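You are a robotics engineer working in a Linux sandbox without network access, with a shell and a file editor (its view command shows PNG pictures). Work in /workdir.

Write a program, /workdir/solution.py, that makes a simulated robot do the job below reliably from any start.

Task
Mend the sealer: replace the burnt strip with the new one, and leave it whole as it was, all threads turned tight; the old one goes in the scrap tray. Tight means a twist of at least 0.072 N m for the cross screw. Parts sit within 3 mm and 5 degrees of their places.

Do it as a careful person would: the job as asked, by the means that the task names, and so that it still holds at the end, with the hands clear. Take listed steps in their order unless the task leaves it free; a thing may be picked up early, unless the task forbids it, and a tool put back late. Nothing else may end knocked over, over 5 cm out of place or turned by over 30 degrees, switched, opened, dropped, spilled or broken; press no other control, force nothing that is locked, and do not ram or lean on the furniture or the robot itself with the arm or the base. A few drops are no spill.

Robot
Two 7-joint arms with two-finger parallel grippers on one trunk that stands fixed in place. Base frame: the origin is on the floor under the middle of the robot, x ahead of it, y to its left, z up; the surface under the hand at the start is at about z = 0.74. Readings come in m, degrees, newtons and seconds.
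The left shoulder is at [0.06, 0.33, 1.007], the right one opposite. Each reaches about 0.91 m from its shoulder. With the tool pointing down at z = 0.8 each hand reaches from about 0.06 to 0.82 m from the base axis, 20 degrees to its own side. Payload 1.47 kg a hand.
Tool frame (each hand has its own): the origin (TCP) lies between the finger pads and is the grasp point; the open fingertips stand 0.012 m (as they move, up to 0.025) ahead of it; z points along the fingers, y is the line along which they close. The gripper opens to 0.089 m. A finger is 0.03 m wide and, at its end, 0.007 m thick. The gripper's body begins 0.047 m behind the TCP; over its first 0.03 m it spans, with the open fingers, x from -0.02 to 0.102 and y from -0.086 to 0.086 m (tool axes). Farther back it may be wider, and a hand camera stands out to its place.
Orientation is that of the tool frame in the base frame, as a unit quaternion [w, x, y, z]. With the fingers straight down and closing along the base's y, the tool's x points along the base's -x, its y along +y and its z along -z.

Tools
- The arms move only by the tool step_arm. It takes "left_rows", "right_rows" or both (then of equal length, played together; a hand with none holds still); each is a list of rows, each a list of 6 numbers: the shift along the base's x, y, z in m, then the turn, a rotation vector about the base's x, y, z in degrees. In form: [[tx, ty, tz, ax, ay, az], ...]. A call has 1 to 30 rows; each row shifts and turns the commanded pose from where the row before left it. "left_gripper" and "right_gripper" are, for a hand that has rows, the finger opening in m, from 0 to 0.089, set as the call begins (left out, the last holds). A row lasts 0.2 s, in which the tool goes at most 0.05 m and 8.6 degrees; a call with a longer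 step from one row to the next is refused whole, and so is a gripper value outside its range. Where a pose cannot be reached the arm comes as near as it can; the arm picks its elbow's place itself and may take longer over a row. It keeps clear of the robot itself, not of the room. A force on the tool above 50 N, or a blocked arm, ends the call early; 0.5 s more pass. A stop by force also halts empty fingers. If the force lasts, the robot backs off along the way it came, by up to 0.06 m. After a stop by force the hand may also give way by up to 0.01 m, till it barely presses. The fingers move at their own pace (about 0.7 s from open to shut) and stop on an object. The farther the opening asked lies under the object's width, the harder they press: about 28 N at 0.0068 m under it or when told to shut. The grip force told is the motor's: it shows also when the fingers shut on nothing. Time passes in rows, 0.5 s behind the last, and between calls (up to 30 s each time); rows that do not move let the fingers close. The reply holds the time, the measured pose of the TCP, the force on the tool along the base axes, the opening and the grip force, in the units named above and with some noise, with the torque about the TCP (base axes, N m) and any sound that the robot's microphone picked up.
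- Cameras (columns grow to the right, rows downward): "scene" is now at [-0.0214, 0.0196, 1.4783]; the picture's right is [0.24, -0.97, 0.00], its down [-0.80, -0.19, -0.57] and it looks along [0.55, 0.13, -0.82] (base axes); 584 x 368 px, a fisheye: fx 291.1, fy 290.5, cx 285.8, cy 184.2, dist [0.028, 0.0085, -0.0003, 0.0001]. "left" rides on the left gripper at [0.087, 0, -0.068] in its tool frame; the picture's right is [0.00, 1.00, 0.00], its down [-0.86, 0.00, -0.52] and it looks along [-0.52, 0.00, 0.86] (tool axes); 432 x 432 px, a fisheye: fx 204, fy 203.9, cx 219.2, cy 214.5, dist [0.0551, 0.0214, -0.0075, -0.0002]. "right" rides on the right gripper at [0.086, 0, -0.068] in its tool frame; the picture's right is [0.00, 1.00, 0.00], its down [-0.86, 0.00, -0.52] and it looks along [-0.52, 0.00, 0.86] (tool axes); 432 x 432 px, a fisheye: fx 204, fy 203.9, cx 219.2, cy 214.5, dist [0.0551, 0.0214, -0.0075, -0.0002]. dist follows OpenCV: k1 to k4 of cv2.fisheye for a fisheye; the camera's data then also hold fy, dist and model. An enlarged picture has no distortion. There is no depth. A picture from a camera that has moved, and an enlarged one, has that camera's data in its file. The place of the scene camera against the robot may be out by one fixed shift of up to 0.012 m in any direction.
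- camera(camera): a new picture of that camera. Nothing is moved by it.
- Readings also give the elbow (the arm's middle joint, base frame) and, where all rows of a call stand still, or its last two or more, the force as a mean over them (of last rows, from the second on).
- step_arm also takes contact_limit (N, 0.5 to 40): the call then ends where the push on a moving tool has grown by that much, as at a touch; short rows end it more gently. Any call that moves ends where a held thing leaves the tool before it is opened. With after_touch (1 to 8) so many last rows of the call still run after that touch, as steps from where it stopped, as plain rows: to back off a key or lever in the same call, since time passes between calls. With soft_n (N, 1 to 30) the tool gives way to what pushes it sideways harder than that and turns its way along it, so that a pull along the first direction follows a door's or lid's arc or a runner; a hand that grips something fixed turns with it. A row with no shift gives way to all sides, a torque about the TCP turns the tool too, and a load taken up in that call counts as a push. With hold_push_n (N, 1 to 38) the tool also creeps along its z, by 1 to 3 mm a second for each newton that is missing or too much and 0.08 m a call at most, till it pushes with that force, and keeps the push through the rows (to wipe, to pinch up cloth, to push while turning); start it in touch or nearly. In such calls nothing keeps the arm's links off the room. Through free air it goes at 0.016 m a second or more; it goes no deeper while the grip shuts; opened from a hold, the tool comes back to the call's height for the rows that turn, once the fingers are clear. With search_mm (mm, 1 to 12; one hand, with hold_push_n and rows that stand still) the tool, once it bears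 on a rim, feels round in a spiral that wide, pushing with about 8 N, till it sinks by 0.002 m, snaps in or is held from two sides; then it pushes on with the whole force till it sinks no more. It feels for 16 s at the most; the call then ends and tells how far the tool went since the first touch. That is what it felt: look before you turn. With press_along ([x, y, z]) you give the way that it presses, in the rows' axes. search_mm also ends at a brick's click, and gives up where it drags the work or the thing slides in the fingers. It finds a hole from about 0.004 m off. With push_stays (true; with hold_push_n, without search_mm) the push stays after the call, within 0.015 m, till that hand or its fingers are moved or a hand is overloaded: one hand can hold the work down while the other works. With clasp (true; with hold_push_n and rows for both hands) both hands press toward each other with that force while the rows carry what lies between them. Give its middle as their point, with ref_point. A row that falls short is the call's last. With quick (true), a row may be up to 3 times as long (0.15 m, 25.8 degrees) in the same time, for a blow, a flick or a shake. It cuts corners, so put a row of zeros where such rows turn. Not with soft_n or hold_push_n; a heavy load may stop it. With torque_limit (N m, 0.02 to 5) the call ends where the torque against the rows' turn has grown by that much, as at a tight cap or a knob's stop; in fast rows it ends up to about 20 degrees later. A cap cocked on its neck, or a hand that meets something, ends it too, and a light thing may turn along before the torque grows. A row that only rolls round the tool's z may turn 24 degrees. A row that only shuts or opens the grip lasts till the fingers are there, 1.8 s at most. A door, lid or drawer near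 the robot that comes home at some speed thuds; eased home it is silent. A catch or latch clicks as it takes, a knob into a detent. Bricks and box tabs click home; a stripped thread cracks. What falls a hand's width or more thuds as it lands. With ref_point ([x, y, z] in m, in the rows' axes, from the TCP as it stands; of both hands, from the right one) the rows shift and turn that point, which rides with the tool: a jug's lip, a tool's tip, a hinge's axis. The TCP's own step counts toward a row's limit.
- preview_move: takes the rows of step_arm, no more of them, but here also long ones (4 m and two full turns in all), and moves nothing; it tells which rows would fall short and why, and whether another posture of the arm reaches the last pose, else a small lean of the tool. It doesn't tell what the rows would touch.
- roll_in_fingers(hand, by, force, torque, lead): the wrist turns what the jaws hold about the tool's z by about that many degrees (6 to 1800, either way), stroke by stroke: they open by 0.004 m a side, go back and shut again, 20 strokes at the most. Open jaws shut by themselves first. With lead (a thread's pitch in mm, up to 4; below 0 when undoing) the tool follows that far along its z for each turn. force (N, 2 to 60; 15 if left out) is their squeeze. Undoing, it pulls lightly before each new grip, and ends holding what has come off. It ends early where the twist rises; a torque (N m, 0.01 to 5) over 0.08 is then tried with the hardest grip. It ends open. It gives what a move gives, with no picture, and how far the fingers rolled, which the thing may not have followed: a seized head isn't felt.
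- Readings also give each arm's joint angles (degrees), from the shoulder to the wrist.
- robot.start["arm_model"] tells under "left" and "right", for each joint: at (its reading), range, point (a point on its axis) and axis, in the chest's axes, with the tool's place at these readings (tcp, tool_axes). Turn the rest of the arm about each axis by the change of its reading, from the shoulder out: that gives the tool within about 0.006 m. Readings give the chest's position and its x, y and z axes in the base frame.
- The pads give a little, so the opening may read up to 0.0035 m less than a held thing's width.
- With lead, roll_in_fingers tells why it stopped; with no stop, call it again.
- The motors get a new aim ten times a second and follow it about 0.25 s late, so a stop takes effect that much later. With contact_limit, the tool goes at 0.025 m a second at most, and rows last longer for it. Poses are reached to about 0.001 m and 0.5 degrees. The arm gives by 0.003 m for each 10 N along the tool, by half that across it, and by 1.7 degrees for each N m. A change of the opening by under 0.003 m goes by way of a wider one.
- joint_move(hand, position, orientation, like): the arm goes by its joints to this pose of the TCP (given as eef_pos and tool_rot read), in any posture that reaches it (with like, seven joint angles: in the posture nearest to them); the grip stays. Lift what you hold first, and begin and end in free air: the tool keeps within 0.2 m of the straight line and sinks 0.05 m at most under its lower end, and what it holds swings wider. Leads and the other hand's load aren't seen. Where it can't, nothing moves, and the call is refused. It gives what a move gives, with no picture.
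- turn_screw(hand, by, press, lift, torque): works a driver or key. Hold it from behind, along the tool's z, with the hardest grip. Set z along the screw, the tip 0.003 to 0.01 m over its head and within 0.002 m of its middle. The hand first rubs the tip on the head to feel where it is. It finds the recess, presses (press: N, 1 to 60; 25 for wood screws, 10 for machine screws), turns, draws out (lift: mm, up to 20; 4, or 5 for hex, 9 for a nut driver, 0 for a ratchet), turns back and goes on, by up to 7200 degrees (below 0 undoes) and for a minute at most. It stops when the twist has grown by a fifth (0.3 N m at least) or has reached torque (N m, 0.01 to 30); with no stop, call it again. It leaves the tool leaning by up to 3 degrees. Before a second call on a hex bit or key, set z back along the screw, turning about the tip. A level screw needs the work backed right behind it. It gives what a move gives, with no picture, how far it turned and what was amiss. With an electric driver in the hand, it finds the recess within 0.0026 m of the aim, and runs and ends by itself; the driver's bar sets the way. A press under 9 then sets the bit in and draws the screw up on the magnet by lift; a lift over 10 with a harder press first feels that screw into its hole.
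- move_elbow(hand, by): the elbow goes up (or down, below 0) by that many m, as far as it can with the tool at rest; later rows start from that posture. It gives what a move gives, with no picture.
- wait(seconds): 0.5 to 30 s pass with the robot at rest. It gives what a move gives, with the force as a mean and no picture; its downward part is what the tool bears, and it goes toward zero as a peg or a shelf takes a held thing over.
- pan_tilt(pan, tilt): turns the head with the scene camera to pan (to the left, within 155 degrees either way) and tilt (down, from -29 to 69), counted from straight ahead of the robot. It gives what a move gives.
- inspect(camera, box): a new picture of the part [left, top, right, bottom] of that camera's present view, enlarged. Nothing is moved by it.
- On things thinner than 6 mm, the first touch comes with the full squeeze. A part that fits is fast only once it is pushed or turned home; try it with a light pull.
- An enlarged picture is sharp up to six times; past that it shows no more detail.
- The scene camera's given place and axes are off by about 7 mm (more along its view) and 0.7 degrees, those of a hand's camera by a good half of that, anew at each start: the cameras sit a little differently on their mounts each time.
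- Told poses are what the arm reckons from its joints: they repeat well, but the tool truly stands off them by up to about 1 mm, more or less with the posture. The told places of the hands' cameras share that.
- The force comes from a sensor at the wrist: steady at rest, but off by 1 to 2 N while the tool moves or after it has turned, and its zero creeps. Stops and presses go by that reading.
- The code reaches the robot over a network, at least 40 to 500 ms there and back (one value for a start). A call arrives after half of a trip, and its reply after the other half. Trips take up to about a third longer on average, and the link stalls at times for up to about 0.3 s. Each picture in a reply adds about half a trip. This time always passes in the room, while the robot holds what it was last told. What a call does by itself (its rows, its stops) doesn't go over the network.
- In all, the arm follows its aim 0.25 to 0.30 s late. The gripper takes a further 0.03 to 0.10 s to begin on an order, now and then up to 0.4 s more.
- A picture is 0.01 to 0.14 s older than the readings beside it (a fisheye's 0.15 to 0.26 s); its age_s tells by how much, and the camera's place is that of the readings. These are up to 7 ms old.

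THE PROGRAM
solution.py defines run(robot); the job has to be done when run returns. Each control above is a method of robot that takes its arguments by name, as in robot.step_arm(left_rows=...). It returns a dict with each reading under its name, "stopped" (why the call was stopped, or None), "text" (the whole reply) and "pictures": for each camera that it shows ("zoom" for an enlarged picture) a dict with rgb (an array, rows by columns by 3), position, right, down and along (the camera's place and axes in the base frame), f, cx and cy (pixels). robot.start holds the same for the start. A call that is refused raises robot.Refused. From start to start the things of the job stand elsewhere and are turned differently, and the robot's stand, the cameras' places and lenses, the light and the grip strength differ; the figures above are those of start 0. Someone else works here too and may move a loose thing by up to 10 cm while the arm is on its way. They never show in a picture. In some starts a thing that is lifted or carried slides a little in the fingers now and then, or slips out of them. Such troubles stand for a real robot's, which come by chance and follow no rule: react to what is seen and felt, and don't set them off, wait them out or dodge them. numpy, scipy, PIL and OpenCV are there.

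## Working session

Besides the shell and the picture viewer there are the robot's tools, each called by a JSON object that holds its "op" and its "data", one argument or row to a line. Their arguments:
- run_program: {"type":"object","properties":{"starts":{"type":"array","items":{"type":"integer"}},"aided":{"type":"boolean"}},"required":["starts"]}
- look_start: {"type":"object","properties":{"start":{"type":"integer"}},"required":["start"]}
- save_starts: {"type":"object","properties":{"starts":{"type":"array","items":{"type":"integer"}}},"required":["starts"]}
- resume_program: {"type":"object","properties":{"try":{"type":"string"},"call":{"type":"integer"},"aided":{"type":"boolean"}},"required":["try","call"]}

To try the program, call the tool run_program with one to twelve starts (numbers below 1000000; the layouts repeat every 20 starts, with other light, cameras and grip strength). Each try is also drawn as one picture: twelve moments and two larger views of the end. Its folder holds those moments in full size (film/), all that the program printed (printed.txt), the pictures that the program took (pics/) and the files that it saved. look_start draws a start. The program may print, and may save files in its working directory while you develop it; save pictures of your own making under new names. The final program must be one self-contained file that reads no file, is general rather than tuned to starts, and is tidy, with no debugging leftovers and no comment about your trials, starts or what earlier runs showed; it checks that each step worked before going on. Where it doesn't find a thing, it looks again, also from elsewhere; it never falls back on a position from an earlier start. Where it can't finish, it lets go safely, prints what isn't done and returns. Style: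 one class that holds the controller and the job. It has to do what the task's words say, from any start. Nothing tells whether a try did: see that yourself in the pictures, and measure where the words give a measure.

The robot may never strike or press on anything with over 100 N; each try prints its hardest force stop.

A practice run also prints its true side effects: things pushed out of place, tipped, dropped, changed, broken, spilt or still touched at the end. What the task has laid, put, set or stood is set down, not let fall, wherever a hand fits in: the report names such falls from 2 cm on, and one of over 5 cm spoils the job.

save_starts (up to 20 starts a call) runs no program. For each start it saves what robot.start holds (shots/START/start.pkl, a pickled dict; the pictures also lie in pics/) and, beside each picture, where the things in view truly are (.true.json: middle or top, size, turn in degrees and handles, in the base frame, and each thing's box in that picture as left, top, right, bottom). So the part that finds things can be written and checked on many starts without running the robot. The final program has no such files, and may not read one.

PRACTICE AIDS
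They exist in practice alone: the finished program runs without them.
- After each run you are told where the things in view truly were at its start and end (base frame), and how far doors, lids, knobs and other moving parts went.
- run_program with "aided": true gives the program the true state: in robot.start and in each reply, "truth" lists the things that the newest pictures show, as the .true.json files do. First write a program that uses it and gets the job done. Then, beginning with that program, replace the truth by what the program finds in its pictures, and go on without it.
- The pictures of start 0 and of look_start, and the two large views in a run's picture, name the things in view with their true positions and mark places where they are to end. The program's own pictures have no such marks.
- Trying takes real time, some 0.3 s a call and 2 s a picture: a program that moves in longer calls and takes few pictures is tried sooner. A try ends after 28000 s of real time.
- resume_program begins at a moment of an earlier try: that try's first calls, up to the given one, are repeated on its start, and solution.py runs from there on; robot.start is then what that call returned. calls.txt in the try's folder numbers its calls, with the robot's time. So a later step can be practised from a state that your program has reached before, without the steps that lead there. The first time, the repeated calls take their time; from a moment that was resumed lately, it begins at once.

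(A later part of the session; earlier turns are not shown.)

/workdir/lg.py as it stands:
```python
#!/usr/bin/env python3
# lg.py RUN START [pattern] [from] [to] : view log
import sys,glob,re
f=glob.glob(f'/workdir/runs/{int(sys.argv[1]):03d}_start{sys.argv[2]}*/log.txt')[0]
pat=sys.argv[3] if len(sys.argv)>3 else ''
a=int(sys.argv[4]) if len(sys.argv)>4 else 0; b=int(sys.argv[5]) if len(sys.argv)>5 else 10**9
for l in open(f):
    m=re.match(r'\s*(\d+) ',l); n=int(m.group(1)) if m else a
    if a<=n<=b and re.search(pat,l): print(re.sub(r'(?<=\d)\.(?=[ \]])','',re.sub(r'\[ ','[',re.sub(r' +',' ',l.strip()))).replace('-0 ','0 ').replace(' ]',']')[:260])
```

```bash
cd /workdir && sed -n 521,1100p job.py
```

```text
    def calibrate(self, hand):
        """Finds how a hand's camera truly sits, from its fingers and from the sealer seen from three sides.

        The arm's readings get an offset, so that both hands agree on where the sealer is.
        """
        body, side, mount = self.things["body"], SIDE[hand], self.mount[hand]
        rough, fingers, terms, offsets = body.pose, [], [], []

        def seen(numbers, view, station):
            """The numbers: the camera's error, the sealer's, and the arm's at each station."""
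            sealer = nudge(rough, numbers[6:12] + numbers[12 + 6 * station:18 + 6 * station])
            return inv(nudge(view["told"], numbers[:6])) @ sealer

        self.travel(hand, self.on_board(-90, 200 * side, 90 * side, 190) @ DOWN)
        for opening in (89, 50):
            self.set_fingers(hand, opening)
            view = self.snap(hand, apply(self.tool[hand], (0, 0, 0.01)), (opening + 50) * MM)
            fingers += 2 * [(view, finger_edges(self.opening(hand)))]
        by, _ = best_nudge([(view, form, inv(mount), []) for view, form in fingers],
                           (4, 4, 6, 0, 0, 0), (10, 10, 16, 0, 0, 0))
        self.correction[hand] = apart(mount, inv(by) @ mount)
        for station, (x, y, angle) in enumerate(((0, -60, 90), (0, 200, 90), (0, 140, 0), (-20, 140, 180))):
            self.travel(hand, self.on_board(x, y * side, angle * side, 190) @ DOWN)
            views = self.look(hand, body)
            for span in ((25, 25, 0, 0, 0, 0), (6, 6, 4, 0, 0, 0)):
                self.move(body, self.match(body, views, (8, 8, 3, 0.5, 0.5, 1), span)[0])
            offsets += list(apart(rough, body.pose))
            terms += [(view, body.kind.form, partial(seen, view=view, station=station), self.covers(view, body))
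                      for view in views]
            self.move(body, rough)
        terms += [(view, form, lambda numbers: inv(nudge(mount, numbers[:6])), []) for view, form in fingers]
        doubt = [4, 4, 7, 0.5, 0.5, 0.5, 15, 15, 1, 0, 0, 1.5] + [0.6, 0.6, 0.6, 0.1, 0.1, 0.1] * 4
        numbers, mark = adjust(terms, doubt, (2, 2, 1.5, 1, 0.6, 0.4), np.r_[self.correction[hand], [0] * 6, offsets])
        if mark < PASSABLE:
            raise RuntimeError(f"the {hand} camera's views of the sealer disagree")
        self.correction[hand], measured = numbers[:6], nudge(rough, numbers[6:12])
        if OTHER[hand] not in self.correction:
            self.anchor = raised(measured, (rough - measured)[2, 3])
        self.offset[hand] = (self.anchor - measured)[:3, 3]
        self.aim[hand], self.tool[hand] = (shift(*self.offset[hand]) @ poses[hand] for poses in (self.aim, self.tool))

    def prepare(self, hand):
        """Makes a hand ready to work: the other one out of its way, its camera calibrated."""
        self.stand_by(OTHER[hand])
        if hand not in self.correction:
            try:
                self.calibrate(hand)
            except RuntimeError:
                self.correction.pop(hand, None)
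                raise
        self.move(self.things["body"], self.anchor)

    # ------------------------------------------------------------ picking and placing

    @staticmethod
    def top_face(thing, pose):
        """The face that is uppermost when a thing has that pose: its axes and its width."""
        return max(thing.kind.faces, key=lambda face: (pose @ face[0])[2, 2])

    def choose_grip(self, hand, thing, proper, pose=None):
        """The tool's pose in the thing's axes for a grip from above; None if the hand has no reach or no room.

        A proper grip is the one to fit the thing with; any other serves to lay it elsewhere.
        A bar that lies rolled is gripped higher up, so that the lower finger clears the board.
        """
        _, along, tips, side = thing.kind.grip
        if side == 0:
            side = -SIDE[hand]
            if pose is None and abs(heading(thing.pose)) > 90:
                thing.pose = thing.pose @ turn(z=180)
        pose = thing.pose if pose is None else pose
        axes, width = self.top_face(thing, pose)
        slides = (0, 15, -15, 30, -30, 50, -50) if len(thing.kind.faces) == 4 else (0,)
        leans = (0,) if "screw" in thing.name else (0, 25, -25)
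        stands = [(0, 0)] if proper else [(lean, flip) for lean in leans for flip in (0, 180)]
        tips += 15 * abs((pose @ axes)[2, 0]) * (len(slides) > 1)
        grips = (axes @ shift(0, (along * side + slide) * MM, (tips + 0.2 * abs(lean)) * MM) @ turn(z=flip - 90 * side)
                 @ DOWN @ turn(y=lean) @ shift(z=-fingertips(width) * MM) for lean, flip in stands for slide in slides)
        points = filling(gripper(width + 0.7 * thing.kind.play, camera=True))
        snug = pose is thing.pose and self.expected(thing, pose)
        return next((grip for grip in grips if (pose @ grip)[2, 2] < -0.75 and self.reaches(hand, pose @ grip)
                     and (snug or not self.bumps(apply(pose @ grip, points), -0.001, [thing.name]))), None)

    def pick(self, hand, thing, proper=True):
        """Ends with the thing in the hand's fingers, not yet lifted."""
        for go in range(10):
            if thing.hand == hand and (thing.proper or not proper):
                return
            self.free_hands(but=thing)
            self.search(thing)
            if thing.hand:
                self.park(thing.hand, thing.name, hand)
                continue
            helpers = [one for one in (hand, OTHER[hand]) if self.choose_grip(one, thing, False) is not None]
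            grip = self.choose_grip(hand, thing, proper)
            if grip is not None:
                self.prepare(hand)
                self.reach_for(hand, thing, grip, by_feel=go > 1)
                thing.proper = proper and grip[2, 2] < -0.9
            elif helpers:
                self.park(helpers[0], thing.name, hand)
            else:
                self.make_room(thing)
        raise RuntimeError(f"the {thing.name} could not be gripped")

    def reach_for(self, hand, thing, grip, by_feel):
        """One go at gripping a thing. It is looked at on the way down, since it may have been moved.

        By feel, the hand goes on even if the close views show too little, and grips wherever it touches down.
        """
        axes, width = self.top_face(thing, thing.pose)
        top = apply(inv(axes), filling(thing.kind.form))[:, 2].max() - thing.kind.grip[2] * MM + 0.004

        def aim(height):
            return thing.pose @ shift(*axes[:3, 2] * height) @ grip

        self.travel(hand, aim(top + 0.046))
        self.set_fingers(hand, width + thing.kind.play)
        for height, play in ((top + 0.046, 15), (top, 5), (0, 4)):
            if height == 0:
                self.glide(hand, aim(top), 0.004)
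            goal = aim(height)
            touched = height <= top and self.glide(hand, goal, 0.004 if height else 0.0015, touch=3.5)
            blocked = touched and apart(goal, self.tool[hand])[2] < -2.5 and not (by_feel and height == 0)
            if touched and not blocked and "screw" not in thing.name:
                self.back_off(hand, 0.001)
            seen = self.measure(thing, self.look(hand, thing)) or height == 0 or (by_feel and height == top)
            if blocked or not seen or np.abs(apart(goal, aim(height))).max() > play:
                if height <= top:
                    self.back_off(hand, top + 0.02 - height)
                if not seen:
                    self.lose(thing)
                return
        self.glide(hand, aim(0) @ shift(z=apart(aim(0), self.aim[hand])[2] * MM), 0.004)
        self.set_fingers(hand, 0)
        if abs(self.opening(hand) - width) > (1.5 if width < 10 else 4.5):
            self.set_fingers(hand, width + thing.kind.play)
            self.back_off(hand, top + 0.02)
            self.lose(thing)
            return
        thing.rested = thing.pose
        self.take_hold(hand, thing, grip, width)

    def take_hold(self, hand, thing, grip, width):
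        """The shut fingers have drawn the thing to their middle and square to them."""
        held = inv(self.tool[hand]) @ thing.pose
        held = turn(*np.degrees(np.cross((held @ grip)[:3, 1], (0, 1, 0)))) @ held
        held[1, 3] -= (held @ grip)[1, 3]
        thing.doubt = END_ON if "screw" in thing.name or grip is FROM_BEHIND else IN_FINGERS
        thing.hand, thing.grip, thing.width = hand, inv(held), width
        self.set_tool(hand, self.tool[hand])

    def ways_out(self, thing):
        """The ways by which a thing can be shifted to where a hand can grip it, shortest first.

        A long thing can only be pushed along or across itself.
        """
        ways = []
        for angle in heading(thing.pose) + np.arange(0, 360, 90) if thing.kind.length > 70 else range(0, 360, 45):
            roomy = False
            for length in np.arange(0.008, 0.26, 0.008):
                way = turn(z=angle)[:3, 0] * length
                pose = shift(*way) @ thing.pose
                if self.sunk(thing, pose, 0.6) or not self.over_board([pose[:3, 3]], 25)[0] and length > 0.06:
                    break
                before, roomy = roomy, any(self.choose_grip(hand, thing, False, pose) is not None for hand in SIDE)
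                if before and roomy:
                    ways.append(way)
                    break
        return sorted(ways, key=np.linalg.norm)

    def make_room(self, thing):
        """Shifts a thing that cannot be gripped as it lies.

        Shut fingers push it from behind, or press on a round one and roll it, if need be only a part of the way.
        One that stands on end is pushed over, and a bar that leans to its side is pushed upright.
        """
        points, fingers = apply(thing.pose, filling(thing.kind.form)), filling(gripper(0, camera=True))
        axis, middle = thing.pose[:3, 2 if "screw" in thing.name else 1], points.mean(0)
        up, height = (thing.pose @ self.top_face(thing, thing.pose)[0])[:3, 2], np.ptp(points[:, 2])
        bar, upended = len(thing.kind.faces) == 4, abs(axis[2]) > 0.7
        leaning = bar and abs(np.cross(axis, up)[2]) > 0.4
        top = np.r_[middle[:2], points[np.linalg.norm((points - middle)[:, :2], axis=1) < 0.025, 2].max()]
        ways = ([turn(z=angle)[:3, 0] * 0.7 * height for angle in (180, 90, 270, 0)] if upended else
                [-0.6 * height * up * (1, 1, 0)] if leaning else self.ways_out(thing))
        for whole, way in product((True, False), ways):
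            ahead = unit(way)
            behind = middle + ahead * (((points - middle) @ ahead).min() - 0.013)
            behind[2] = points[:, 2].min() + (0.65 * height if upended or leaning else 0.003)
            strokes = [(behind, way + 0.007 * ahead if whole else 0.025 * ahead, False)]
            if not bar and not upended and abs(axis @ ahead) < 0.5:
                strokes.append((top, 1.7 * way if whole else 0.04 * ahead, True))
            hands = sorted(SIDE, key=lambda one: -SIDE[one] * middle[1])
            for (point, stroke, pressing), aside, hand, flip in product(strokes, (0, 6, -6, 12, -12), hands, (0, 180)):
                facing = turn(z=np.degrees(np.arctan2(-ahead[0], ahead[1])) + flip) @ DOWN
                start = shift(*point) @ facing @ shift(aside * MM, 0, -fingertips(0) * MM)
                if all(self.reaches(hand, pose) and not self.bumps(apply(pose, fingers), 0, [thing.name])
                       for pose in (shift(*stroke * share) @ start for share in np.linspace(0, 1, 7))):
                    return self.shove(hand, thing, start, stroke, pressing)
        self.lose(thing)
        raise RuntimeError(f"the {thing.name} lies out of reach")

    def shove(self, hand, thing, start, stroke, pressing):
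        self.prepare(hand)
        self.set_fingers(hand, 0)
        self.travel(hand, raised(start, 0.04))
        self.lose(thing)
        self.glide(hand, raised(start, -0.012 * pressing), 0.002, touch=3)
        count = min(int(np.linalg.norm(stroke) / 0.002), 30)
        rows = [[*map(float, stroke / count), 0.0, 0.0, 0.0]] * count
        self.act(hand, "step_arm", **{hand + "_rows": rows}, **{"hold_push_n": 5} if pressing else {"contact_limit": 7})
        self.aim[hand], thing.last = self.tool[hand], shift(*stroke) @ thing.last
        self.back_off(hand, 0.03)

    def lift(self, hand, thing, proper=True):
        """Picks a thing up and draws it clear of where it was."""
        self.pick(hand, thing, proper)
        way = np.array([0, 0, 0.03 if thing.name == "arm" else 0.018])
        if thing.name == "pin":
            across, along, up = apart(self.things["body"].pose @ PLACES["pin"], thing.pose)[:3]
            if np.hypot(across, up) < 6 and along > -49:
                way = (self.things["body"].pose @ PLACES["pin"])[:3, 1] * (-50 - along) * MM
        goal, screwed = shift(*way) @ self.aim[hand], "screw" in thing.name and self.in_place(thing, 8)
        if self.glide(hand, goal, 0.003, touch=5) if screwed else not self.pull(hand, goal):
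            if screwed:
                self.threaded[thing.name] = False
            self.release(hand, thing, thing.rested)
            raise RuntimeError(f"the {thing.name} does not come free")

    def place(self, hand, thing, base, offset, way, within=None, wall=(0, 0, 0)):
        """Brings the held thing to base.pose @ offset, the last stretch from 'way' (mm, in its axes), and lets go.

        With 'within' (mm) it is a close fit: the base is measured too, and the way in is felt for if need be.
        With 'wall' (mm) it is set down that far from a wall and then pushed against it.
        Where the thing or the hand hides the base from straight above, that is measured from beside.
        A thing that cannot be made out in the fingers is laid down by touch.
        """
        length, across = np.linalg.norm(way), EYE[np.equal(way, 0)]
        covering = within and (thing.name == "arm" or thing.grip[2, 2] > -0.7)
        thing.bound = base.pose @ offset

        def aim(gap, aside=(0, 0)):
            return base.pose @ offset @ shift(*(np.multiply(way, gap / length) + aside @ across - wall) * MM) @ thing.grip

        def sight(base_too):
            views = self.look(hand, thing, *([base] if base_too else []))
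            seen = self.check_grip(thing, views)
            if within and base.name == "body" and not thing.proper:
                raise RuntimeError(f"the {thing.name} has shifted in the fingers")
            if base_too:
                self.measure(base, views)
            return seen

        def short():
            return apart(base.pose @ offset, thing.pose)[:3] @ way / length

        self.travel(hand, shift(-0.09 if covering else 0, 0, 0.035) @ aim(length))
        if not sight(within) and not within:
            self.glide(hand, aim(-25), 0.0012, touch=4)
            return self.release(hand, thing, thing.pose)
        self.glide(hand, raised(aim(length), 0.035), 0.01)
        if self.glide(hand, aim(length), 0.004, touch=4):
            self.back_off(hand, 0.02)
< truncated lines 265-284 >
...n, push):
        """Moves a thing in till it touches. If a close fit stops short, it is eased off and tried a little aside."""
        deepest, tries, aside = np.inf, None, FEELING[0]
        while True:
            self.glide(hand, aim(-3 if within else -5, aside), 0.0012, touch=push)
            gap, before = short(), aside
            if gap < deepest - 1.5:
                deepest, tries = gap, iter(FEELING[0 if aside.any() else 1:])
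            aside = next(tries, None)
            if not within or gap <= within or aside is None:
                return
            self.pull(hand, aim(gap + 1.6, before))
            self.glide(hand, aim(gap + 1.6, aside), 0.004, touch=push)

    def release(self, hand, thing, pose):
        """Opens the fingers, backs away and sees that the thing lies near that pose."""
        thing.hand, thing.pose, thing.rested, thing.bound, thing.doubt = None, pose, pose, None, AT_REST
        self.set_fingers(hand, thing.width + min(thing.kind.play, 10))
        self.back_off(hand, 0.03)
        self.glide(hand, self.aim[hand] @ shift(z=-0.025))
        if not self.measure(thing, self.look(hand, thing)):
            self.lose(thing)
            self.search(thing)
        if np.linalg.norm((thing.pose - pose)[:3, 3]) > 0.02:
            raise RuntimeError(f"the {thing.name} is not where it was let go")

    def set_down(self, hand, thing, wish, taker=None):
        """Lays the held thing on the free spot of the board nearest to the wish; a taker must reach it there."""
        body, own = self.things["body"], filling(thing.kind.form)
        points = np.vstack([own, apply(thing.grip, filling(gripper(thing.width + 16, True)))])
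        ticks = np.arange(-0.2, 0.21, 0.01)
        for x, y in sorted(((x, y) for x in ticks for y in ticks), key=lambda step: np.hypot(*step)):
            goal = shift(x, y) @ wish
            if self.over_board(apply(goal, own), 12).all() and self.reaches(hand, goal @ thing.grip) \
                    and all(np.linalg.norm(goal[:2, 3] - spot) > 0.035 for spot in self.blocked) \
                    and not self.bumps(apply(goal, points), 0.006, [thing.name]) \
                    and (not taker or self.choose_grip(taker, thing, True, goal) is not None):
                try:
                    return self.place(hand, thing, body, inv(body.pose) @ goal, 10 * goal[2, :3].round())
                except RuntimeError as error:
                    if "in the way" in str(error) or "short of its place" in str(error):
                        self.blocked.append(goal[:2, 3])
                    raise
        raise RuntimeError(f"there is no room for the {thing.name}")

    def stow(self, screw):
        """Stands a screw in its holder; for one that lay on its side the hand tips over."""
        holder, body = self.things[screw.name.replace("screw", "holder")], self.things["body"]
        holder.pose = shift(*(holder.pose - body.pose)[:3, 3]) @ body.pose
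        if screw.grip[2, 2] > -0.7:
            self.travel("right", raised(holder.pose, 0.09) @ turn(z=-90) @ DOWN)
        self.place("right", screw, holder, np.eye(4), (0, 0, 16), 7)

    def park(self, hand, name, taker):
        """One hand lays a thing aside, right side up, where the taker can get a proper grip on it."""
        thing = self.things[name]
        self.lift(hand, thing, proper=False)
        if "screw" in name and hand == "right" and thing.grip[2, 0] > -0.5:
            return self.stow(thing)
        while len(thing.kind.faces) == 4 and thing.grip[2, 2] > -0.5:
            self.roll_over(thing)
        self.set_down(thing.hand, thing, self.on_board(*PARKING[name]) @ thing.kind.lies[0], taker)

    def free_hands(self, but=None):
        for hand in SIDE:
            thing = self.held(hand)
            if thing is None or thing is but:
                continue
            if thing.name == "driver":
                self.put_driver_back()
            else:
                self.park(hand, thing.name, hand)

    def hand_over(self, thing, grip, width):
        """The other hand takes a held thing with that grip, and the giver backs away."""
        giver, taker = thing.hand, OTHER[thing.hand]
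        self.set_fingers(taker, width + 39)
        self.travel(taker, thing.pose @ grip @ shift(z=-0.1))
        if self.glide(taker, thing.pose @ grip, 0.004, touch=5):
            raise RuntimeError("the hands met wrongly")
        if grip is FROM_BEHIND and self.glide(taker, self.aim[taker] @ shift(z=0.0205), 0.002, touch=3.5):
            self.back_off(taker, 0.001)
        self.set_fingers(taker, 0)
        if not -5 < self.opening(taker) - width < 9:
            raise RuntimeError(f"the {taker} hand missed the {thing.name}")
        self.take_hold(taker, thing, grip, width)
        self.set_fingers(giver, self.opening(giver) + 30)
        self.glide(giver, self.aim[giver] @ shift(z=-0.1), 0.015)

    def roll_over(self, thing):
        """Passes a bar to the other hand, which grips it a quarter turn nearer to its top."""
        giver, taker, options = thing.hand, OTHER[thing.hand], []
        for angle in (180, 0):
            stand = turn(z=angle) @ DOWN
            stand = shift((self.things["body"].pose - stand @ inv(thing.grip))[0, 3], 0, 0.97) @ stand
            options.append((*self.top_face(thing, turn(x=90 * SIDE[taker]) @ stand @ inv(thing.grip)), stand))
        axes, width, stand = max(options, key=lambda option: option[0][2, 2].round())
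        self.travel(giver, stand)
        self.check_grip(thing, self.look(giver, thing))
        along = thing.grip[1, 3] + (0.048 if thing.grip[1, 3] < 0.005 else -0.048)
        grips = [axes @ shift(0, along, thing.kind.grip[2] * MM) @ turn(z=angle) @ DOWN @ shift(z=-fingertips(width) * MM)
                 for angle in (90, -90)]
        self.hand_over(thing, max(grips, key=lambda grip: (thing.pose @ grip)[0, 0]), width)
        self.stand_by(giver)
        self.travel(taker, shift(*self.aim[taker][:3, 3]) @ turn(z=180) @ DOWN)

    # ------------------------------------------------------------ the steps

    def take_out(self, name):
        screw, holder = self.things[name], self.things[name.replace("screw", "holder")]
        for _ in range(3):
            self.undo(name)
            if not screw.hand and np.linalg.norm(apart(holder.pose, screw.pose)[:3]) < 6 and screw.pose[2, 2] > 0.9:
                return
            self.park("right", name, "right")
        raise RuntimeError(f"the {name} is not in its holder")

    def scrap(self):
        thing, tray = self.things["burnt strip"], self.things["tray"]
        self.search(tray)
        self.lift("right", thing)
        self.travel("right", raised(tray.pose, 0.05) @ turn(z=180 * (abs(heading(tray.pose)) > 90)) @ thing.grip)
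        if not self.measure(tray, [self.snap("right")]):
            self.lose(tray)
            raise RuntimeError("the tray is not where it was")
        self.place("right", thing, tray, shift(z=-16 * MM) @ turn(z=180 * (abs(heading(tray.pose)) > 90)), (0, 0, 10))

    def install(self, hand, name):
        """Fits a part. If it has twice not gone in, it gets a new grip and the part beneath it is set anew."""
        thing, body = self.things[name], self.things["body"]
        way, short, off, wall = FITTING[name.split()[-1]]
        offset = PLACES[name] @ shift(z=THREAD * ("screw" in name))
        thing.balked += bool(thing.hand)
        if thing.balked > 1:
            self.free_hands()
            if name in BENEATH:
                self.install(hand, BENEATH[name])
            thing.balked = 0
        self.lift(hand, thing)
        self.place(hand, thing, body, offset, way, short, wall)
        if not self.in_place(thing, off):
            raise RuntimeError(f"the {name} does not sit right")
        thing.pose = body.pose @ offset

    def wielded(self):
        """Tells whether the left hand holds the driver from behind."""
        driver = self.things["driver"]
        return driver.hand == "left" and driver.grip[1, 2] > 0.6

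    def pass_driver(self):
        """Passes the driver to the other hand: the left one holds it from behind, the right one by its neck."""
        driver = self.things["driver"]
        giver, meeting = driver.hand, shift(self.things["body"].pose[0, 3]) @ MEETING
        aside = shift(meeting[0, 3] - 0.07, -0.25, 0.95) @ turn(z=90) @ DOWN
        loose = giver == "left" and not self.sight_driver()
        self.travel("right", aside)
        if giver == "right" and not (self.check_grip(driver, self.look("right", driver)) and driver.proper):
            raise RuntimeError("the driver has shifted in the fingers")
        self.travel(giver, meeting @ driver.grip)
        if loose:
            self.check_grip(driver, self.look("left", driver))
        self.hand_over(driver, FROM_BEHIND if giver == "right" else BY_NECK, driver.kind.grip[0])
        driver.proper = True
        self.travel("right", aside)

    def fetch_driver(self):
        if not self.wielded():
            self.lift("right", self.things["driver"])
            self.pass_driver()
        self.prepare("left")

    def put_driver_back(self):
        driver = self.things["driver"]
        if self.wielded():
            self.pass_driver()
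        self.lift("right", driver)
        self.stand_by("left")
        self.set_down("right", driver, self.driver_home)

    def tip_over(self, pose, height):
        """The left tool's pose, upright, that has the driver's tip that far over a pose.

        Each time the bit has missed the recess, it comes at another angle.
        """
        upright = turn(z=heading(self.things["body"].pose) + (90, 120, 60)[self.misses % 3]) @ DOWN
        tip = (upright @ inv(self.things["driver"].grip) @ BIT)[:3, 3]
        return shift(*pose[:3, 3] + (0, 0, height) - tip) @ upright

    def sight_driver(self):
        """Feels on the bare board how far the driver stands out of the left hand, then sees how it leans.

        Tells whether it is still held well. A narrow grip means that it has slid down to its very end.
        """
        driver, spot = self.things["driver"], self.on_board(80, 10)
        if self.opening("left") < 24:
            driver.grip[1, 3] = min(driver.grip[1, 3], -0.07)
        self.unwind("left")
        self.travel("left", self.tip_over(spot, 0.045))
        if not self.glide("left", self.tip_over(spot, -0.045), 0.004, touch=4):
            raise RuntimeError("the driver's tip does not reach the board")
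        driver.grip = shift(y=(spot - driver.pose @ BIT)[2, 3]) @ driver.grip
        self.glide("left", raised(self.aim["left"], 0.05), 0.015)
        seen = self.check_grip(driver, self.look("left", driver))
        return seen and driver.grip[1, 2] > np.cos(np.radians(4.5)) and driver.grip[1, 3] > -0.038

    def sight_screw(self, screw):
        """Holds the driver, well gripped, over a screw and measures that; gives how high it stands (m)."""
        body, seat = self.things["body"], PLACES[screw.name]
        self.fetch_driver()
        if not self.sight_driver() or self.misses % 5 == 4:
            self.pass_driver()
            self.fetch_driver()
            self.sight_driver()
        self.travel("left", self.tip_over(screw.pose, 0.034))
        views = self.look("left", screw, body)
        self.measure(body, views)
        screw.pose = body.pose @ seat @ shift(z=np.clip(apart(body.pose @ seat, screw.pose)[2] * MM, 0, THREAD))
        if not self.measure(screw, views, IN_HOLE):
            self.lose(screw)
            raise RuntimeError(f"the {screw.name} is not to be seen in its hole")
        screw.rested = screw.pose
        return apart(body.pose @ seat, screw.pose)[2] * MM

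    def drive(self, screw, by, torque):
        """One spell of turning a screw; gives why it ended and how far it turned."""
        goal = self.tip_over(screw.pose, 0.0095)
        self.glide("left", raised(goal, 0.0145), 0.004)
        if self.glide("left", goal, 0.002, touch=4):
            self.back_off("left", 0.005)
        reply = self.act("left", "turn_screw", hand="left", by=by, press=10, lift=4, torque=torque)
        why, turned = reply["stopped"] or "", abs(reply.get("turned") or 0)
        self.misses = 0 if turned > 150 or "twist has grown" in why else self.misses + 1
        self.back_off("left", 0.03)
        return why, turned

    def undo(self, name):
        """Turns a screw out a little past its thread's end; much farther could cock it and wrench the driver.

        For a screw that is still in its thread, self.threaded tells whether the last spell seemed to end that.
        """
        screw = self.things[name]
        for _ in range(20):
            self.search(screw)
            if name not in self.threaded or not self.in_place(screw, 8):
                return
            height = self.sight_screw(screw)
            if self.threaded[name] and height > 0.8 * THREAD:
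                del self.threaded[name]
                screw.pose = self.things["body"].pose @ PLACES[name] @ shift(z=THREAD)
            else:
                rest = float(360 * max(THREAD - height, 0) / PITCH + 400)
                why, turned = self.drive(screw, -rest, 0.4 if height < 0.25 * THREAD else 0.16)
                self.threaded[name] = turned > 0.9 * rest or "no further" in why or "twist has grown" in why
        raise RuntimeError(f"the {name} does not come loose")

    def tighten(self, name):
        """Turns a screw in until it stands low and has twice stopped the driver, the second time at once."""
        screw, stops, turned = self.things[name], 0, None
        self.search(screw)
        if screw.hand or not self.in_place(screw, 8):
            self.install("right", name)
        for _ in range(20):
            if self.sight_screw(screw) > 0.35 * THREAD:
                stops = 0
            elif stops > 1 and turned < 100:
                return
            why, turned = self.drive(screw, 7200, TWIST)
            stops, turned = (stops + 1, turned) if "twist has grown" in why else (stops, np.inf)
        raise RuntimeError(f"the {name} does not get tight")

    def clear_hands(self):
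        for hand in SIDE:
            self.stand_by(hand)

    def recover(self):
        """After a trouble, an empty hand that is close to something opens and backs away."""
        self.aim = dict(self.tool)
        for hand in SIDE:
            if not self.held(hand) and (self.tool[hand][2, 3] < BOARD_TOP + 0.13 or self.tool[hand][2, 2] > -0.9):
                self.set_fingers(hand, self.opening(hand) + 12)
                self.back_off(hand, 0.05)
        for hand in self.correction:
            if abs(self.reading[hand + "_joint angles"][0]) > 150:
                self.unwind(hand)

    def let_go(self):
        """Sets down whatever is still held, and takes the hands away."""
        self.attempt("set things down", self.free_hands)
        self.attempt("clear the hands", self.clear_hands)


def run(robot):
    Job(robot).run()
```

```bash
cd /workdir && sed -n 783,806p job.py; cat parts.py
```

```text
        if self.glide(hand, aim(length), 0.004, touch=4):
            self.back_off(hand, 0.02)
            raise RuntimeError(f"something is in the way of the {thing.name}")
        for _ in range(3 if within else 1):
            sight(within and not covering)
            step = apart(self.aim[hand], aim(length))
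            self.glide(hand, aim(length), 0.004)
            if np.abs(step).max() < 1:
                break
        self.feel_in(hand, aim, short, within, 10 if thing.name == "pin" else 4)
        if within:
            self.measure(thing, self.look(hand, thing))
        gap = short()
        if gap > (within or 7):
            self.aim[hand] = self.tool[hand]
            self.pull(hand, shift(*(aim(length) - aim(gap))[:3, 3]) @ self.aim[hand])
            raise RuntimeError(f"the {thing.name} stopped {gap:.1f} mm short of its place")
        if any(wall) and not self.glide(hand, shift(*base.pose[:3, :3] @ wall * 2.2 * MM) @ self.aim[hand], 0.001, touch=5):
            raise RuntimeError(f"the {thing.name} has not met its stop")
        self.release(hand, thing, base.pose @ offset)

    def feel_in(self, hand, aim, short, within, push):
        """Moves a thing in till it touches. If a close fit stops short, it is eased off and tried a little aside."""
        deepest, tries, aside = np.inf, None, FEELING[0]


# ---------------------------------------------------------------- the things (sizes in mm)
# A thing's y axis runs along it and its z axis points up. The sealer's own axes lie in the middle of
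# its deck, y toward the hinge; the arm, the cover and the strips share them when they are in place.

COLOURS = {"blue": (-0.33, -0.27, -0.15), "black": (0.0, 0.0, -0.3), "red": (0.58, 0.0, -0.2),
           "orange": (0.19, 0.22, -0.09), "brown": (0.08, 0.05, -0.19), "wood": (0.12, 0.2, -0.13)}
BOTH = (-1, 1)
SCREW_HOLES = (-118, 118)
TABLE, BOARD, DECK = ((-225, 330), (-495, 470)), ((-200, 330), (-470, 410)), ((-60, 60), (-190, 190))
DECK_HEIGHT = 62


def kind(pieces, lies=(), spots=(), paint=(), top=0, grip=(0, 0, 0, 0), play=16, faces=(), upsets=None):
    """One kind of thing.

    lies: its poses on a level surface, the usual one first; spots: (x, y, z, size) of what is worth a close
    look; paint: (colour, half width, from y, to y) as it looks from above, at the height 'top';
    grip: (width, how far the fingers stand toward the camera, z of their tips, the camera's side
    along y, or 0 where both ends are alike); play: how much wider the fingers open for it;
    faces: for each other side that it can be gripped from, the axes that stand in for its own, and the width;
    upsets: its poses on a level surface after a fall.
    """
    upsets = [inv(axes) for axes, _ in faces] if upsets is None else upsets
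    return SimpleNamespace(form=shape(*pieces), lies=lies, spots=spots, paint=paint, top=top, grip=grip, play=play,
                           faces=[(np.eye(4), grip[0]), *faces], upsets=upsets,
                           length=np.ptp([patch[2:] for patch in paint] or [0]))


def bar_faces(half, low, high):
    """The sides and the underside of a bar of that section."""
    return [(shift(z=(low + high) / 2 * MM) @ turn(y=roll) @ shift(z=-(low + depth / 2) * MM), width)
            for roll, depth, width in ((90, 2 * half, high - low), (-90, 2 * half, high - low), (180, high - low, 2 * half))]


def either_way(pose):
    return [pose, turn(z=180) @ pose]


def strip(colour):
    return kind([block((-8, 8), (-100, 100), (0, 8), 0.3),
                 *(hole((0, 92 * s, 4 + 4 * up), 2, 2.7, up) for s in BOTH for up in BOTH),
                 block((-1.5, 1.5), (-86.3, 86.3), (7, 8), 0, "z- x+y+ x+y- x-y+ x-y-")],
                [np.eye(4), shift(z=8 * MM)], [(0, 88 * s, 8, 60) for s in BOTH],
                [(colour, 8, -100, 100), ("line", 1.5, -86, 86)], 8, (16, 0, 1.5, 0), faces=bar_faces(8, 0, 8))


def screw(outward):
    """The fingers grip a screw off their middle: upright to keep clear of the cover, lying to leave its shank free."""
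    profile = [(-12, 2), (-11.5, 2.5), (0, 2.5), (0, 4.5), (2.9, 4.5), (4, 3.6)]
    lying = shift(0, 3 * MM, 4.5 * MM) @ turn(x=-79)
    return kind([lathe(2, (0, 0, 0), profile, [1, 3, 4, 5], [1, 3])],
                [turn(z=angle) @ lying for angle in range(0, 360, 24)], [(0, 0, -2, 38)], (), 4, (9, outward, -1, 1), 5.5,
                [(inv(lying) @ shift(0, (15 - outward) * MM, 1.5 * MM), 9)],
                [shift(z=4 * MM) @ turn(x=180), shift(z=12 * MM)])


HOLDER = kind([lathe(2, (0, 0, 0), [(-16, 10), (0, 10)], [0, 1]), hole((0, 0, 0), 2, 4, 1)],
              [shift(z=16 * MM)], [(0, 0, 0, 45)], [("wood", 9.5, -9.5, 9.5)], 11)
BODY = [roughly(0.4, block((-42, 42), (-170, 170), (-59, -14), 5)),
        roughly(0.2, block((-34, 34), (-166, 166), (-14, 0), 0, "z-")),
        *(roughly(0.18, block((14 * s, 19 * s)[::s], (139, 165), (0, 44), 0.5, "z- x+y+ x-y+")) for s in BOTH),
        roughly(0.18, block((-19, 19), (163.4, 168.8), (0, 36.4), 0.5, "z- x+y- x-y-")),
        block((-14, 14), (141.2, 163.4), (0, 20.1), 0.5, "x- x+ y+"),
        *(hole((19 * s, 152, 32), 0, 3.6, s) for s in BOTH), *(hole((0, y, 0), 2, 2.6, 1) for y in SCREW_HOLES),
        *(lathe(2, (0, 92 * s, 0), [(0, 1.9), (5, 1.9), (7.1, 1)], [2], [0]) for s in BOTH),
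        roughly(0.18, lathe(2, (0, -150, 0), [(0, 7), (20, 7)], [1]))]
ARM = [roughly(0.18, block((-13, 13), (141, 164.5), (21, 43), 0.4, "y-")),
       roughly(0.2, block((-12.9, 12.9), (-168.2, 141), (21.3, 43), 1.5, "y+")),
       roughly(0.35, block((-17, 17), (-166.5, -78.5), (43, 58.5), 5.5)),
       roughly(0.3, block((-6, 6), (-100, 100), (16, 21.3), 0.5, "z+")),
       *(hole((13 * s, 152, 32), 0, 3.3, s) for s in BOTH)]
KINDS = {
    "sealer": kind([*BODY, *ARM, bulk((-14, 14), (-129, 129), (0, 12)), bulk((-38, -20), (143, 161), (23, 41))],
                   either_way(shift(z=DECK_HEIGHT * MM)), [(0, 135, 20, 130), (0, -120, 20, 150)], [("blue", 50, -170, 170)], 50),
    "body": kind(BODY, [shift(z=DECK_HEIGHT * MM)], [(0, 140, 20, 100), (0, -135, 0, 110)]),
    "arm": kind(ARM, [shift(z=-16 * MM)], [(0, 145, 43, 70), (0, -90, 52, 70), (0, -160, 52, 70)],
                [("blue", 15, -78, 163), ("black", 17, -168, -78)], 28, (25.8, 20, 24, -1),
                faces=bar_faces(12.9, 16, 43),
                upsets=[shift(z=height * MM) @ turn(x=tilt) @ turn(y=roll) @ shift(z=-32 * MM) for height, tilt, roll in
                        ((16.5, 0, 36), (16.5, 0, -36), (14.7, 0, 80), (14.7, 0, -80), (22, -3.5, 180))]),
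    "pin": kind(
        [lathe(1, (0, 0, 0), [(-17.3, 6.9), (-15.3, 9), (0, 9), (0, 3), (42.5, 3), (45, 1.2)], [0, 2], [1, 3, 4])],
        [shift(z=9 * MM)], [(0, 12, 0, 75)], [("red", 9, -17, 0), ("line", 3, 0, 44)], 11, (18, 17.5, -6.5, -1),
        upsets=[shift(0, -8.6 * MM, 17.3 * MM) @ turn(x=90)]),
    "cover": kind(
        [block((-14, 14), (-104, 104), (0, 11.8), 0, "z- y+ y-"),
         *(block((-14, 14), (104 * s, 107.2 * s)[::s], (0, 12), 0, "z-") for s in BOTH),
         *(block((-14, 14), (107.2 * s, 128.8 * s)[::s], (0, 3), 0, "z-") for s in BOTH),
         *(hole((0, y, 1.5 + 1.5 * up), 2, 3.3, up) for y in SCREW_HOLES for up in BOTH),
         *(line((14 * s, -128.8, 0), (14 * s, 128.8, 0), (0, 0, -1)) for s in BOTH),
         *(line((-14, 128.8 * s, 0), (14, 128.8 * s, 0), (0, 0, -1)) for s in BOTH)],
        [np.eye(4)], [(0, 112 * s, 5, 65) for s in BOTH], [("orange", 14, -104, 104)], 12, (28, 12, 2.5, 0),
        faces=bar_faces(14, 0, 12)),
    "burnt strip": strip("brown"),
    "new strip": strip("white"),
    "right screw": screw(-5.5),
    "left screw": screw(5.5),
    "driver": kind(
        [roughly(0.6, lathe(1, (0, 0, 0), [(-53, 8), (-46, 15), (-36.4, 16.1), (-5, 16.1), (10, 15.3), (24.9, 12.3),
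                                           (31, 12.3), (42, 12.9), (47, 12), (50.5, 7)], [2, 5], [2, 3, 4, 6, 7])),
         roughly(0.22, lathe(1, (0, 0, 0), [(50.5, 3), (136.7, 3), (149.4, 2.9), (153, 0.4)], [1]))],
        [shift(z=15.2 * MM) @ turn(x=-3.8)], [(0, 15, 0, 110), (0, 135, 0, 55)],
        [("black", 16, -36, 25), ("orange", 12, 25, 50), ("orange", 15, -52, -36), ("line", 3, 50, 150)], 17,
        (27, 38, -10, 1)),
    "right holder": HOLDER,
    "left holder": HOLDER,
    "tray": kind(
        [*(roughly(0.6, line((42.5 * s, -112, 0), (42.5 * s, 112, 0))) for s in BOTH),
         *(roughly(0.6, line((-30, 125 * s, 0), (30, 125 * s, 0))) for s in BOTH), bulk((-42, 42), (-124, 124), (-20, -16)),
         *(bulk((39 * s, 42 * s)[::s], (-124, 124), (-20, 0)) for s in BOTH),
         *(bulk((-42, 42), (121 * s, 124 * s)[::s], (-20, 0)) for s in BOTH)],
        [shift(z=20 * MM)], [(0, 0, 0, 290)], [("red", 42, -125, 125)], 15),
    "fixtures": kind([*(bulk((-150, -110), (y - 5, y + 5), (-62, -54)) for y in (210, 330)),
                      *(bulk((165 + 0.466 * z, 330), (-40, 380), (z, z + 30)) for z in range(-62, 200, 30))]),
}

# Where the parts belong, in the sealer's axes.
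PLACES = {"arm": np.eye(4), "cover": np.eye(4), "burnt strip": np.eye(4), "new strip": np.eye(4),
          "pin": shift(-20.5 * MM, 152 * MM, 32 * MM) @ turn(z=-90),
          "right screw": shift(0, SCREW_HOLES[0] * MM, 3 * MM), "left screw": shift(0, SCREW_HOLES[1] * MM, 3 * MM)}
THREAD, PITCH = 5 * MM, 0.8 * MM


def fingertips(opening):
    """How far (mm) the fingertips stand ahead of the TCP; the fingers swing on links."""
    return np.sqrt(55 ** 2 - (opening / 2 - 9) ** 2) - 29.9


def gripper(opening, camera=False):
    half, tip = opening / 2, fingertips(opening)
    pieces = [bulk((-27, 27), (-50, 50), (-170, -47))]
    for s in BOTH:
        for x, inner, outer, z in ((14.6, 0, 7, (-45, 0)), (12, 3, 12, (-45, -14)), (16, 3, 25, (-70, -42))):
            pieces.append(bulk((-x, x), ((half + inner) * s, (half + outer) * s)[::s], np.add(z, tip)))
        pieces.append(bulk((-16, 16), ((half / 2 + 8) * s, (half + 42) * s)[::s], (-75, tip - 60)))
    if camera:
        pieces += [bulk((27, 104), (-25, 25), (-110, -50)), bulk((-45, 45), (-45, 45), (-260, -100))]
    return shape(*pieces)


def finger_edges(opening):
    """The outline of the fingers' ends, as their own camera sees it."""
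    half, tip = opening / 2, fingertips(opening)
    return shape(*(piece for s in BOTH for piece in (
        line((-9, (half - 0.1) * s, tip - 2.8), (9, (half - 0.1) * s, tip - 2.8), (0, -s, 0)),
        line((-13.4, (half - 0.1) * s, tip - 30), (-13.4, (half - 0.1) * s, tip - 8), (0, -s, 0)),
        line((15, (half + 6.85) * s, tip - 13), (15, (half + 6.85) * s, tip - 5), (1, 0, 0)),
        line((13.9, (half + 2.8) * s, tip - 1), (13.9, (half + 6.6) * s, tip - 1), (1, 0, 0)))))
```

```bash
cd /workdir && grep -h "SLIP.*real" runs/03[3-7]*/log.txt | awk '{print $4,$5}' | sort | uniq -c; ls -d runs/03[3-7]* | wc -l; ./lg.py 037 191 . 560 600 | cut -c1-200; echo; ./lg.py 037 182 . 600 635 | cut -c1-200
```

```text
      2 arm real
      1 cover real
      4 driver real
      2 new strip
      1 pin real
56
/workdir/runs/037_start191
560 1340 step_ r 1 [261.9 -279.9 827.5] [-2.9 -3.2 -90.5] F [0.3, -0.2, -0.8] w 27.9
561 1343 step_ r 9 [261.5 -280.5 791.9] [-2.9 -3.2 -90.5] F [0.1, 0.0, -0.8] w 27.9
565 1344 fit94 driver H 0.98 moved [0.04 -0.01 0.29 0.14 -0.04 0.09] at [-140.22 -350.28 -36.69 -3.94 -0.13 -0.19]
566 1346 step_ r 1 [261.5 -280.5 791.7] [-2.9 -3.2 -90.5] F [-0.1, 0.0, -1.0] w 27.9
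567 1349 step_ r 13 [261.7 -281.3 783.2] [-2.9 -3.2 -90.5] F [-0.2, -0.4, 0.2] w 27.9 stopped in row 10 (right hand): TOUCH;
568 1350 step_ r 1 [261.8 -281.3 783.2] [-2.9 -3.2 -90.5] F [-0.2, -0.5, 0.1] w 36.7
569 1353 step_ r 8 [261.5 -279 812.6] [-2.9 -3.2 -90.5] F [-0.4, 0.3, -0.3] w 36.7
570 1354 step_ r 1 [261.1 -276.7 837.4] [-2.9 -3.2 -90.4] F [0.0, 0.2, -0.3] w 36.7
574 1355 fit95 driver 0.91 moved [-9.17 -0.32 -0.02 0 0.14 -2.09] at [-148.53 -351.15 -46.8 -3.8 0.07 -2.25]
574 1355 RELEASED driver [-9.17 -0.32 -0.02 0 0.14 -2.09]
574 1355 truth cross screwdriver [-148 -300 -47] yaw 88.0 tilt 0 z [-62 -31]
575 1359 step_ r 8 [401.7 -93.7 900] [-0.8 0.3 -90.4] F [0.2, -0.1, -0.3] w 36.7
576 1360 step_ r 1 [401.7 -94 900.9] [-0.5 0.3 -90.4] F [0.3, 0.1, -0.3] w 14.7
578 1362 fit96 right screw 0.97 moved [0.88 -0.85 0 0 0 0.01] at [0.88 -118.85 8 0 0 0.01]
579 1365 step_ r 12 [402.9 -94.9 854.9] [0.1 0.3 -90.4] F [-0.3, 0.4, -0.3] w 14.7
581 1366 fit97 right screw 0.95 moved [-0.14 0.04 0 0 0 0] at [0.74 -118.81 8 0 0 0.01]
582 1368 step_ r 1 [402.9 -94.9 855.3] [0.1 0.4 -89.8] F [-0.6, -0.1, 0.2] w 14.7
583 1370 step_ r 7 [403.2 -94.9 846.2] [0.3 0.3 -89.8] F [0.5, 0.2, 0.1] w 14.7
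585 1371 fit98 right screw 0.94 moved [0.02 -0.31 0 0 0 -0.01] at [0.76 -119.12 8 0 0 0]
586 1373 step_ r 1 [402.9 -95 845.7] [-0.1 -0.1 -90.3] F [0.4, 0.2, 0.2] w 14.7
587 1374 step_ r 1 [402.6 -95.4 845.4] [-0.1 -0.1 -90.3] F [0.8, 0.2, 0.2] w 8.8
588 1375 step_ r 7 [402.6 -95.3 845.5] [-0.1 0 -90.4] F [0.4, 0.4, -0.1] w 8.8 stopped in row 2 (right hand): TOUCH;
589 1376 step_ r 1 [402.5 -95.4 845.4] [-0.1 0.1 -90.3] F [0.0, 0.1, -0.2] w 14.7
590 1379 step_ r 8 [402 -95.3 875.1] [0 0 -90.3] F [0.2, 0.0, -0.6] w 14.7
591 1380 step_ r 1 [402.3 -95.5 900.1] [-0.1 -0.1 -90.3] F [0.1, 0.4, -0.3] w 14.7
593 1381 fit99 right screw 0.95 moved [0.05 0.41 0 0 0 0.03] at [0.81 -118.71 8 0 0 0.04]
593 1381 RELEASED right screw [0.05 0.41 0 0 0 0.03]
593 1381 truth cross screw [0 -117 4] yaw -31.0 tilt 0 z [-4 12]
593 1381 TROUBLE the right screw does not come free
594 1384 step_ r 8 [255.1 -277 855.5] [-2.8 -2.7 -92.2] F [0.4, 0.3, 0.0] w 14.7
595 1385 step_ r 1 [255.2 -277 855.4] [-3.1 -2.8 -92.1] F [0.1, 0.2, 0.0] w 42.9
599 1386 fit100 driver 0.91 moved [0.03 0.25 0.02 0 0 -0.03] at [-148.47 -350.56 -46.8 -3.8 0.08 -2.36]
600 1391 step_ r 12 [255.6 -279 810] [-3.1 -2.8 -92.1] F [-0.3, -0.2, -0.1] w 42.9

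/workdir/runs/037_start182
601 1347 fit99 driver H 0.97 moved [0.07 -0.02 0.16 0.08 -0.02 0.02] at [-137.72 -348.43 -35.47 -3.71 -0.16 -0.13]
602 1348 step_ r 1 [312.7 -279.6 790.8] [-3.2 -3.3 -90.5] F [-0.1, 0.0, -1.1] w 28.1
603 1351 step_ r 13 [313.3 -280.4 782.6] [-3.2 -3.3 -90.5] F [-0.1, 0.0, 0.2] w 28.1 stopped in row 11 (right hand): TOUCH;
604 1352 step_ r 1 [313.3 -280.4 782.6] [-3.2 -3.3 -90.5] F [-0.1, 0.1, 0.0] w 36.6
605 1354 step_ r 8 [312.8 -277.6 812.2] [-3.2 -3.3 -90.5] F [0.1, -0.1, -0.2] w 36.6
606 1355 step_ r 1 [313.1 -276.3 837.2] [-3.2 -3.4 -90.5] F [0.1, 0.0, -0.3] w 36.6
610 1356 fit100 driver 0.91 moved [-2.12 0.18 0.01 0 0.01 -0.13] at [-141.52 -349.27 -46.8 -3.8 0.02 -0.47]
610 1356 RELEASED driver [-2.12 0.18 0.01 0 0.01 -0.13]
610 1356 truth cross screwdriver [-141 -298 -47] yaw 88.0 tilt 22 z [-68 -26]
611 1357 step_ l 1 [329.4 499.8 1050.7] [0.1 -0.4 90.2] F [-0.1, 0.0, 0.1] w 62.2
612 1360 step_ r 8 [452.4 -95.1 900.1] [-0.4 0.1 -90.2] F [0.2, 0.0, 0.3] w 36.6
613 1362 step_ r 1 [452.2 -93.8 900.2] [-0.4 0.1 -90.2] F [0.3, -0.2, 0.2] w 14.8
615 1364 fit101 right screw 0.94 moved [0.19 -0.43 0 0 0 -0.02] at [0.19 -118.43 8 0 0 -0.02]
616 1367 step_ r 12 [452.7 -93.9 854.5] [-0.4 0.1 -90.2] F [-0.1, -0.1, 0.0] w 14.8
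618 1368 fit102 right screw 0.93 moved [-0.29 -0.44 0 0 0 -0.03] at [-0.09 -118.86 8 0 0 -0.05]
619 1369 step_ r 1 [451.7 -95.1 854.8] [-0.4 0.1 -90.2] F [-0.1, 0.3, 0.2] w 14.8
620 1371 step_ r 6 [451.9 -94.9 845.5] [0 -0.3 -90.1] F [0.1, -0.2, -0.3] w 14.8
622 1372 fit103 right screw 0.96 moved [0.15 0.12 0 0 0 0] at [0.06 -118.74 8 0 0 -0.05]
623 1373 step_ r 1 [451.9 -95 845.6] [0 -0.3 -90.1] F [0.2, -0.2, -0.1] w 14.8
624 1374 step_ r 1 [451.7 -95 845.8] [0 -0.3 -90.1] F [-0.7, -0.3, 0.2] w 9.2
625 1375 step_ r 7 [452.2 -95 846] [0.1 -0.4 -90.1] F [0.3, 0.2, 0.1] w 9.2 stopped in row 3 (right hand): TOUCH;
626 1376 step_ r 1 [452 -95 845.9] [0.1 -0.4 -90.1] F [-0.1, 0.1, 0.0] w 14.8
627 1378 step_ r 8 [452.4 -94.6 875.7] [0.1 -0.4 -90.1] F [0.1, -0.2, 0.1] w 14.8
628 1379 step_ r 1 [451.8 -94.8 900.8] [0.1 -0.1 -90.2] F [-0.1, -0.3, 0.1] w 14.8
630 1380 fit104 right screw 0.94 moved [0.08 0.11 0 0 0 -0.01] at [0.14 -118.63 8 0 0 -0.07]
630 1380 RELEASED right screw [0.08 0.11 0 0 0 -0.01]
630 1380 truth cross screw [0 -117 4] yaw -30.0 tilt 0 z [-4 12]
630 1380 TROUBLE the right screw does not come free
631 1382 step_ r 8 [310.2 -275.7 854.8] [-2.7 -2.9 -90.5] F [-0.8, -0.3, 0.1] w 14.8
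632 1384 step_ r 1 [310.6 -275.5 854.9] [-2.8 -3.1 -90.5] F [-0.2, 0.1, -0.2] w 42.9
```

```bash
cd /workdir && grep -H "slipped out" runs/0[23]*/printed.txt | grep -v "T drop" | sed 's/printed.txt//' | awk -F: '{print $1, $2, $3}' | grep -E "screw slipped" | head -20; echo; grep -H "SLIP.*screw" runs/03[3-6]*/log.txt | cut -c1-150; for s in 180 183 184 185 188 189 190; do echo == $s; n=$(grep -m1 "SLIP right screw" runs/037_start$s/log.txt | awk '{print $1}'); ./lg.py 037 $s "SPOT|truth cross screw |DRAG|TROUBLE|RELEASED" $n 2000 | cut -c1-130 | awk '!(/truth/ && seen[$0~/truth/?$6$7$8$9:NR]++)' | head -14; done
```

```text
runs/034_start123/ Trying to take out the left screw  the left screw slipped out of the fingers.
runs/036_start162/ Trying to take out the right screw  the right screw slipped out of the fingers.
runs/036_start168/ Trying to set the left screw in  the left screw slipped out of the fingers.
runs/036_start169/ Trying to set the left screw in  the left screw slipped out of the fingers.

runs/036_start162/log.txt: 584   1247 SLIP right screw induced [ -43.92 -223.87   44.9     0.      0.24   -0.15]
runs/036_start168/log.txt: 875   1802 SLIP left screw induced [-17.65  -7.68  61.3   -0.    -0.    -0.  ]
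runs/036_start169/log.txt: 901   1701 SLIP left screw induced [-20.08 -21.36  62.1   -0.     0.08   0.13]
== 180
615 1599 TROUBLE the right screw slipped out of the fingers
632 1604 SPOT right screw right False
632 1604 truth cross screw [-24 -177 -54] yaw -168.0 tilt 0 z [-62 -46]
651 1652 SPOT right screw left False
671 1704 SPOT right screw left False
691 1773 SPOT right screw right False
712 1839 SPOT right screw right False
719 1908 SPOT right screw left False
728 1916 SPOT right screw left False
728 1916 truth cross screw [1 119 -1] yaw -90.0 tilt 0 z [-9 7]
737 1942 SPOT right screw right False
743 1952 SPOT right screw right False
743 1952 TROUBLE the right screw is nowhere to be seen
762 1962 SPOT right screw right False
== 183
628 1601 TROUBLE the right screw slipped out of the fingers
633 1606 SPOT right screw right [-2.16 -126.48 8 0 0 0.04]
633 1606 truth cross screw [-3 -124 11] yaw 8.0 tilt 0 z [3 19]
717 1736 TROUBLE the right screw could not be gripped
799 1862 TROUBLE the right screw could not be gripped
== 184
609 1408 TROUBLE the right screw slipped out of the fingers
633 1413 SPOT right screw right False
633 1413 truth cross screw [-63 -273 -54] yaw -61.0 tilt 180 z [-62 -46]
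642 1491 SPOT right screw left [-136.21 322.4 -57.5 -60.56 61.99 -75.2]
642 1491 TROUBLE the right screw lies out of reach
663 1502 SPOT right screw left False
682 1561 SPOT right screw left False
690 1616 SPOT right screw left [-135.86 190.71 -57.5 -61.22 -60.94 73.92]
690 1616 TROUBLE the right screw lies out of reach
== 185
548 1273 TROUBLE the right screw slipped out of the fingers
570 1277 SPOT right screw right False
570 1277 truth cross screw [-32 -189 -54] yaw -43.0 tilt 0 z [-62 -46]
588 1346 SPOT right screw left False
605 1394 SPOT right screw left False
626 1466 SPOT right screw right False
645 1532 SPOT right screw right False
652 1600 SPOT right screw left False
658 1606 SPOT right screw left False
667 1617 SPOT right screw right False
673 1624 SPOT right screw right False
673 1624 TROUBLE the right screw is nowhere to be seen
688 1630 SPOT right screw right [-16.3 -173.26 -57.5 -0.38 114.31 -138.67]
717 1680 SPOT right screw right False
== 188
600 1355 TROUBLE the right screw slipped out of the fingers
628 1360 SPOT right screw right False
628 1360 truth cross screw [-16 -156 8] yaw 169.0 tilt 0 z [0 16]
648 1427 SPOT right screw left False
666 1483 SPOT right screw left [-135.95 184.68 -57.5 -61.22 -60.94 73.93]
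666 1483 TROUBLE the right screw lies out of reach
675 1548 SPOT right screw left [-136.07 201.36 -57.5 -59.08 64.26 -77.96]
675 1548 TROUBLE the right screw lies out of reach
== 189
768 1585 TROUBLE the right screw slipped out of the fingers
797 1590 SPOT right screw right False
797 1590 truth cross screw [-58 -231 -59] yaw -42.0 tilt 78 z [-66 -51]
821 1656 SPOT right screw left [-136.43 321.44 -57.5 -60.56 61.99 -75.2]
821 1656 TROUBLE the right screw lies out of reach
== 190
556 1326 TROUBLE the right screw slipped out of the fingers
583 1330 SPOT right screw right False
583 1330 truth cross screw [-38 -203 -54] yaw -107.0 tilt 0 z [-62 -46]
601 1397 SPOT right screw left False
609 1446 SPOT right screw left [-135.9 199.6 -57.5 -58.94 64.48 -78.22]
609 1446 TROUBLE the right screw lies out of reach
631 1457 SPOT right screw left False
639 1520 SPOT right screw left [-137.12 317.92 -57.5 -46.06 80.75 -97.95]
639 1520 TROUBLE the right screw lies out of reach
```

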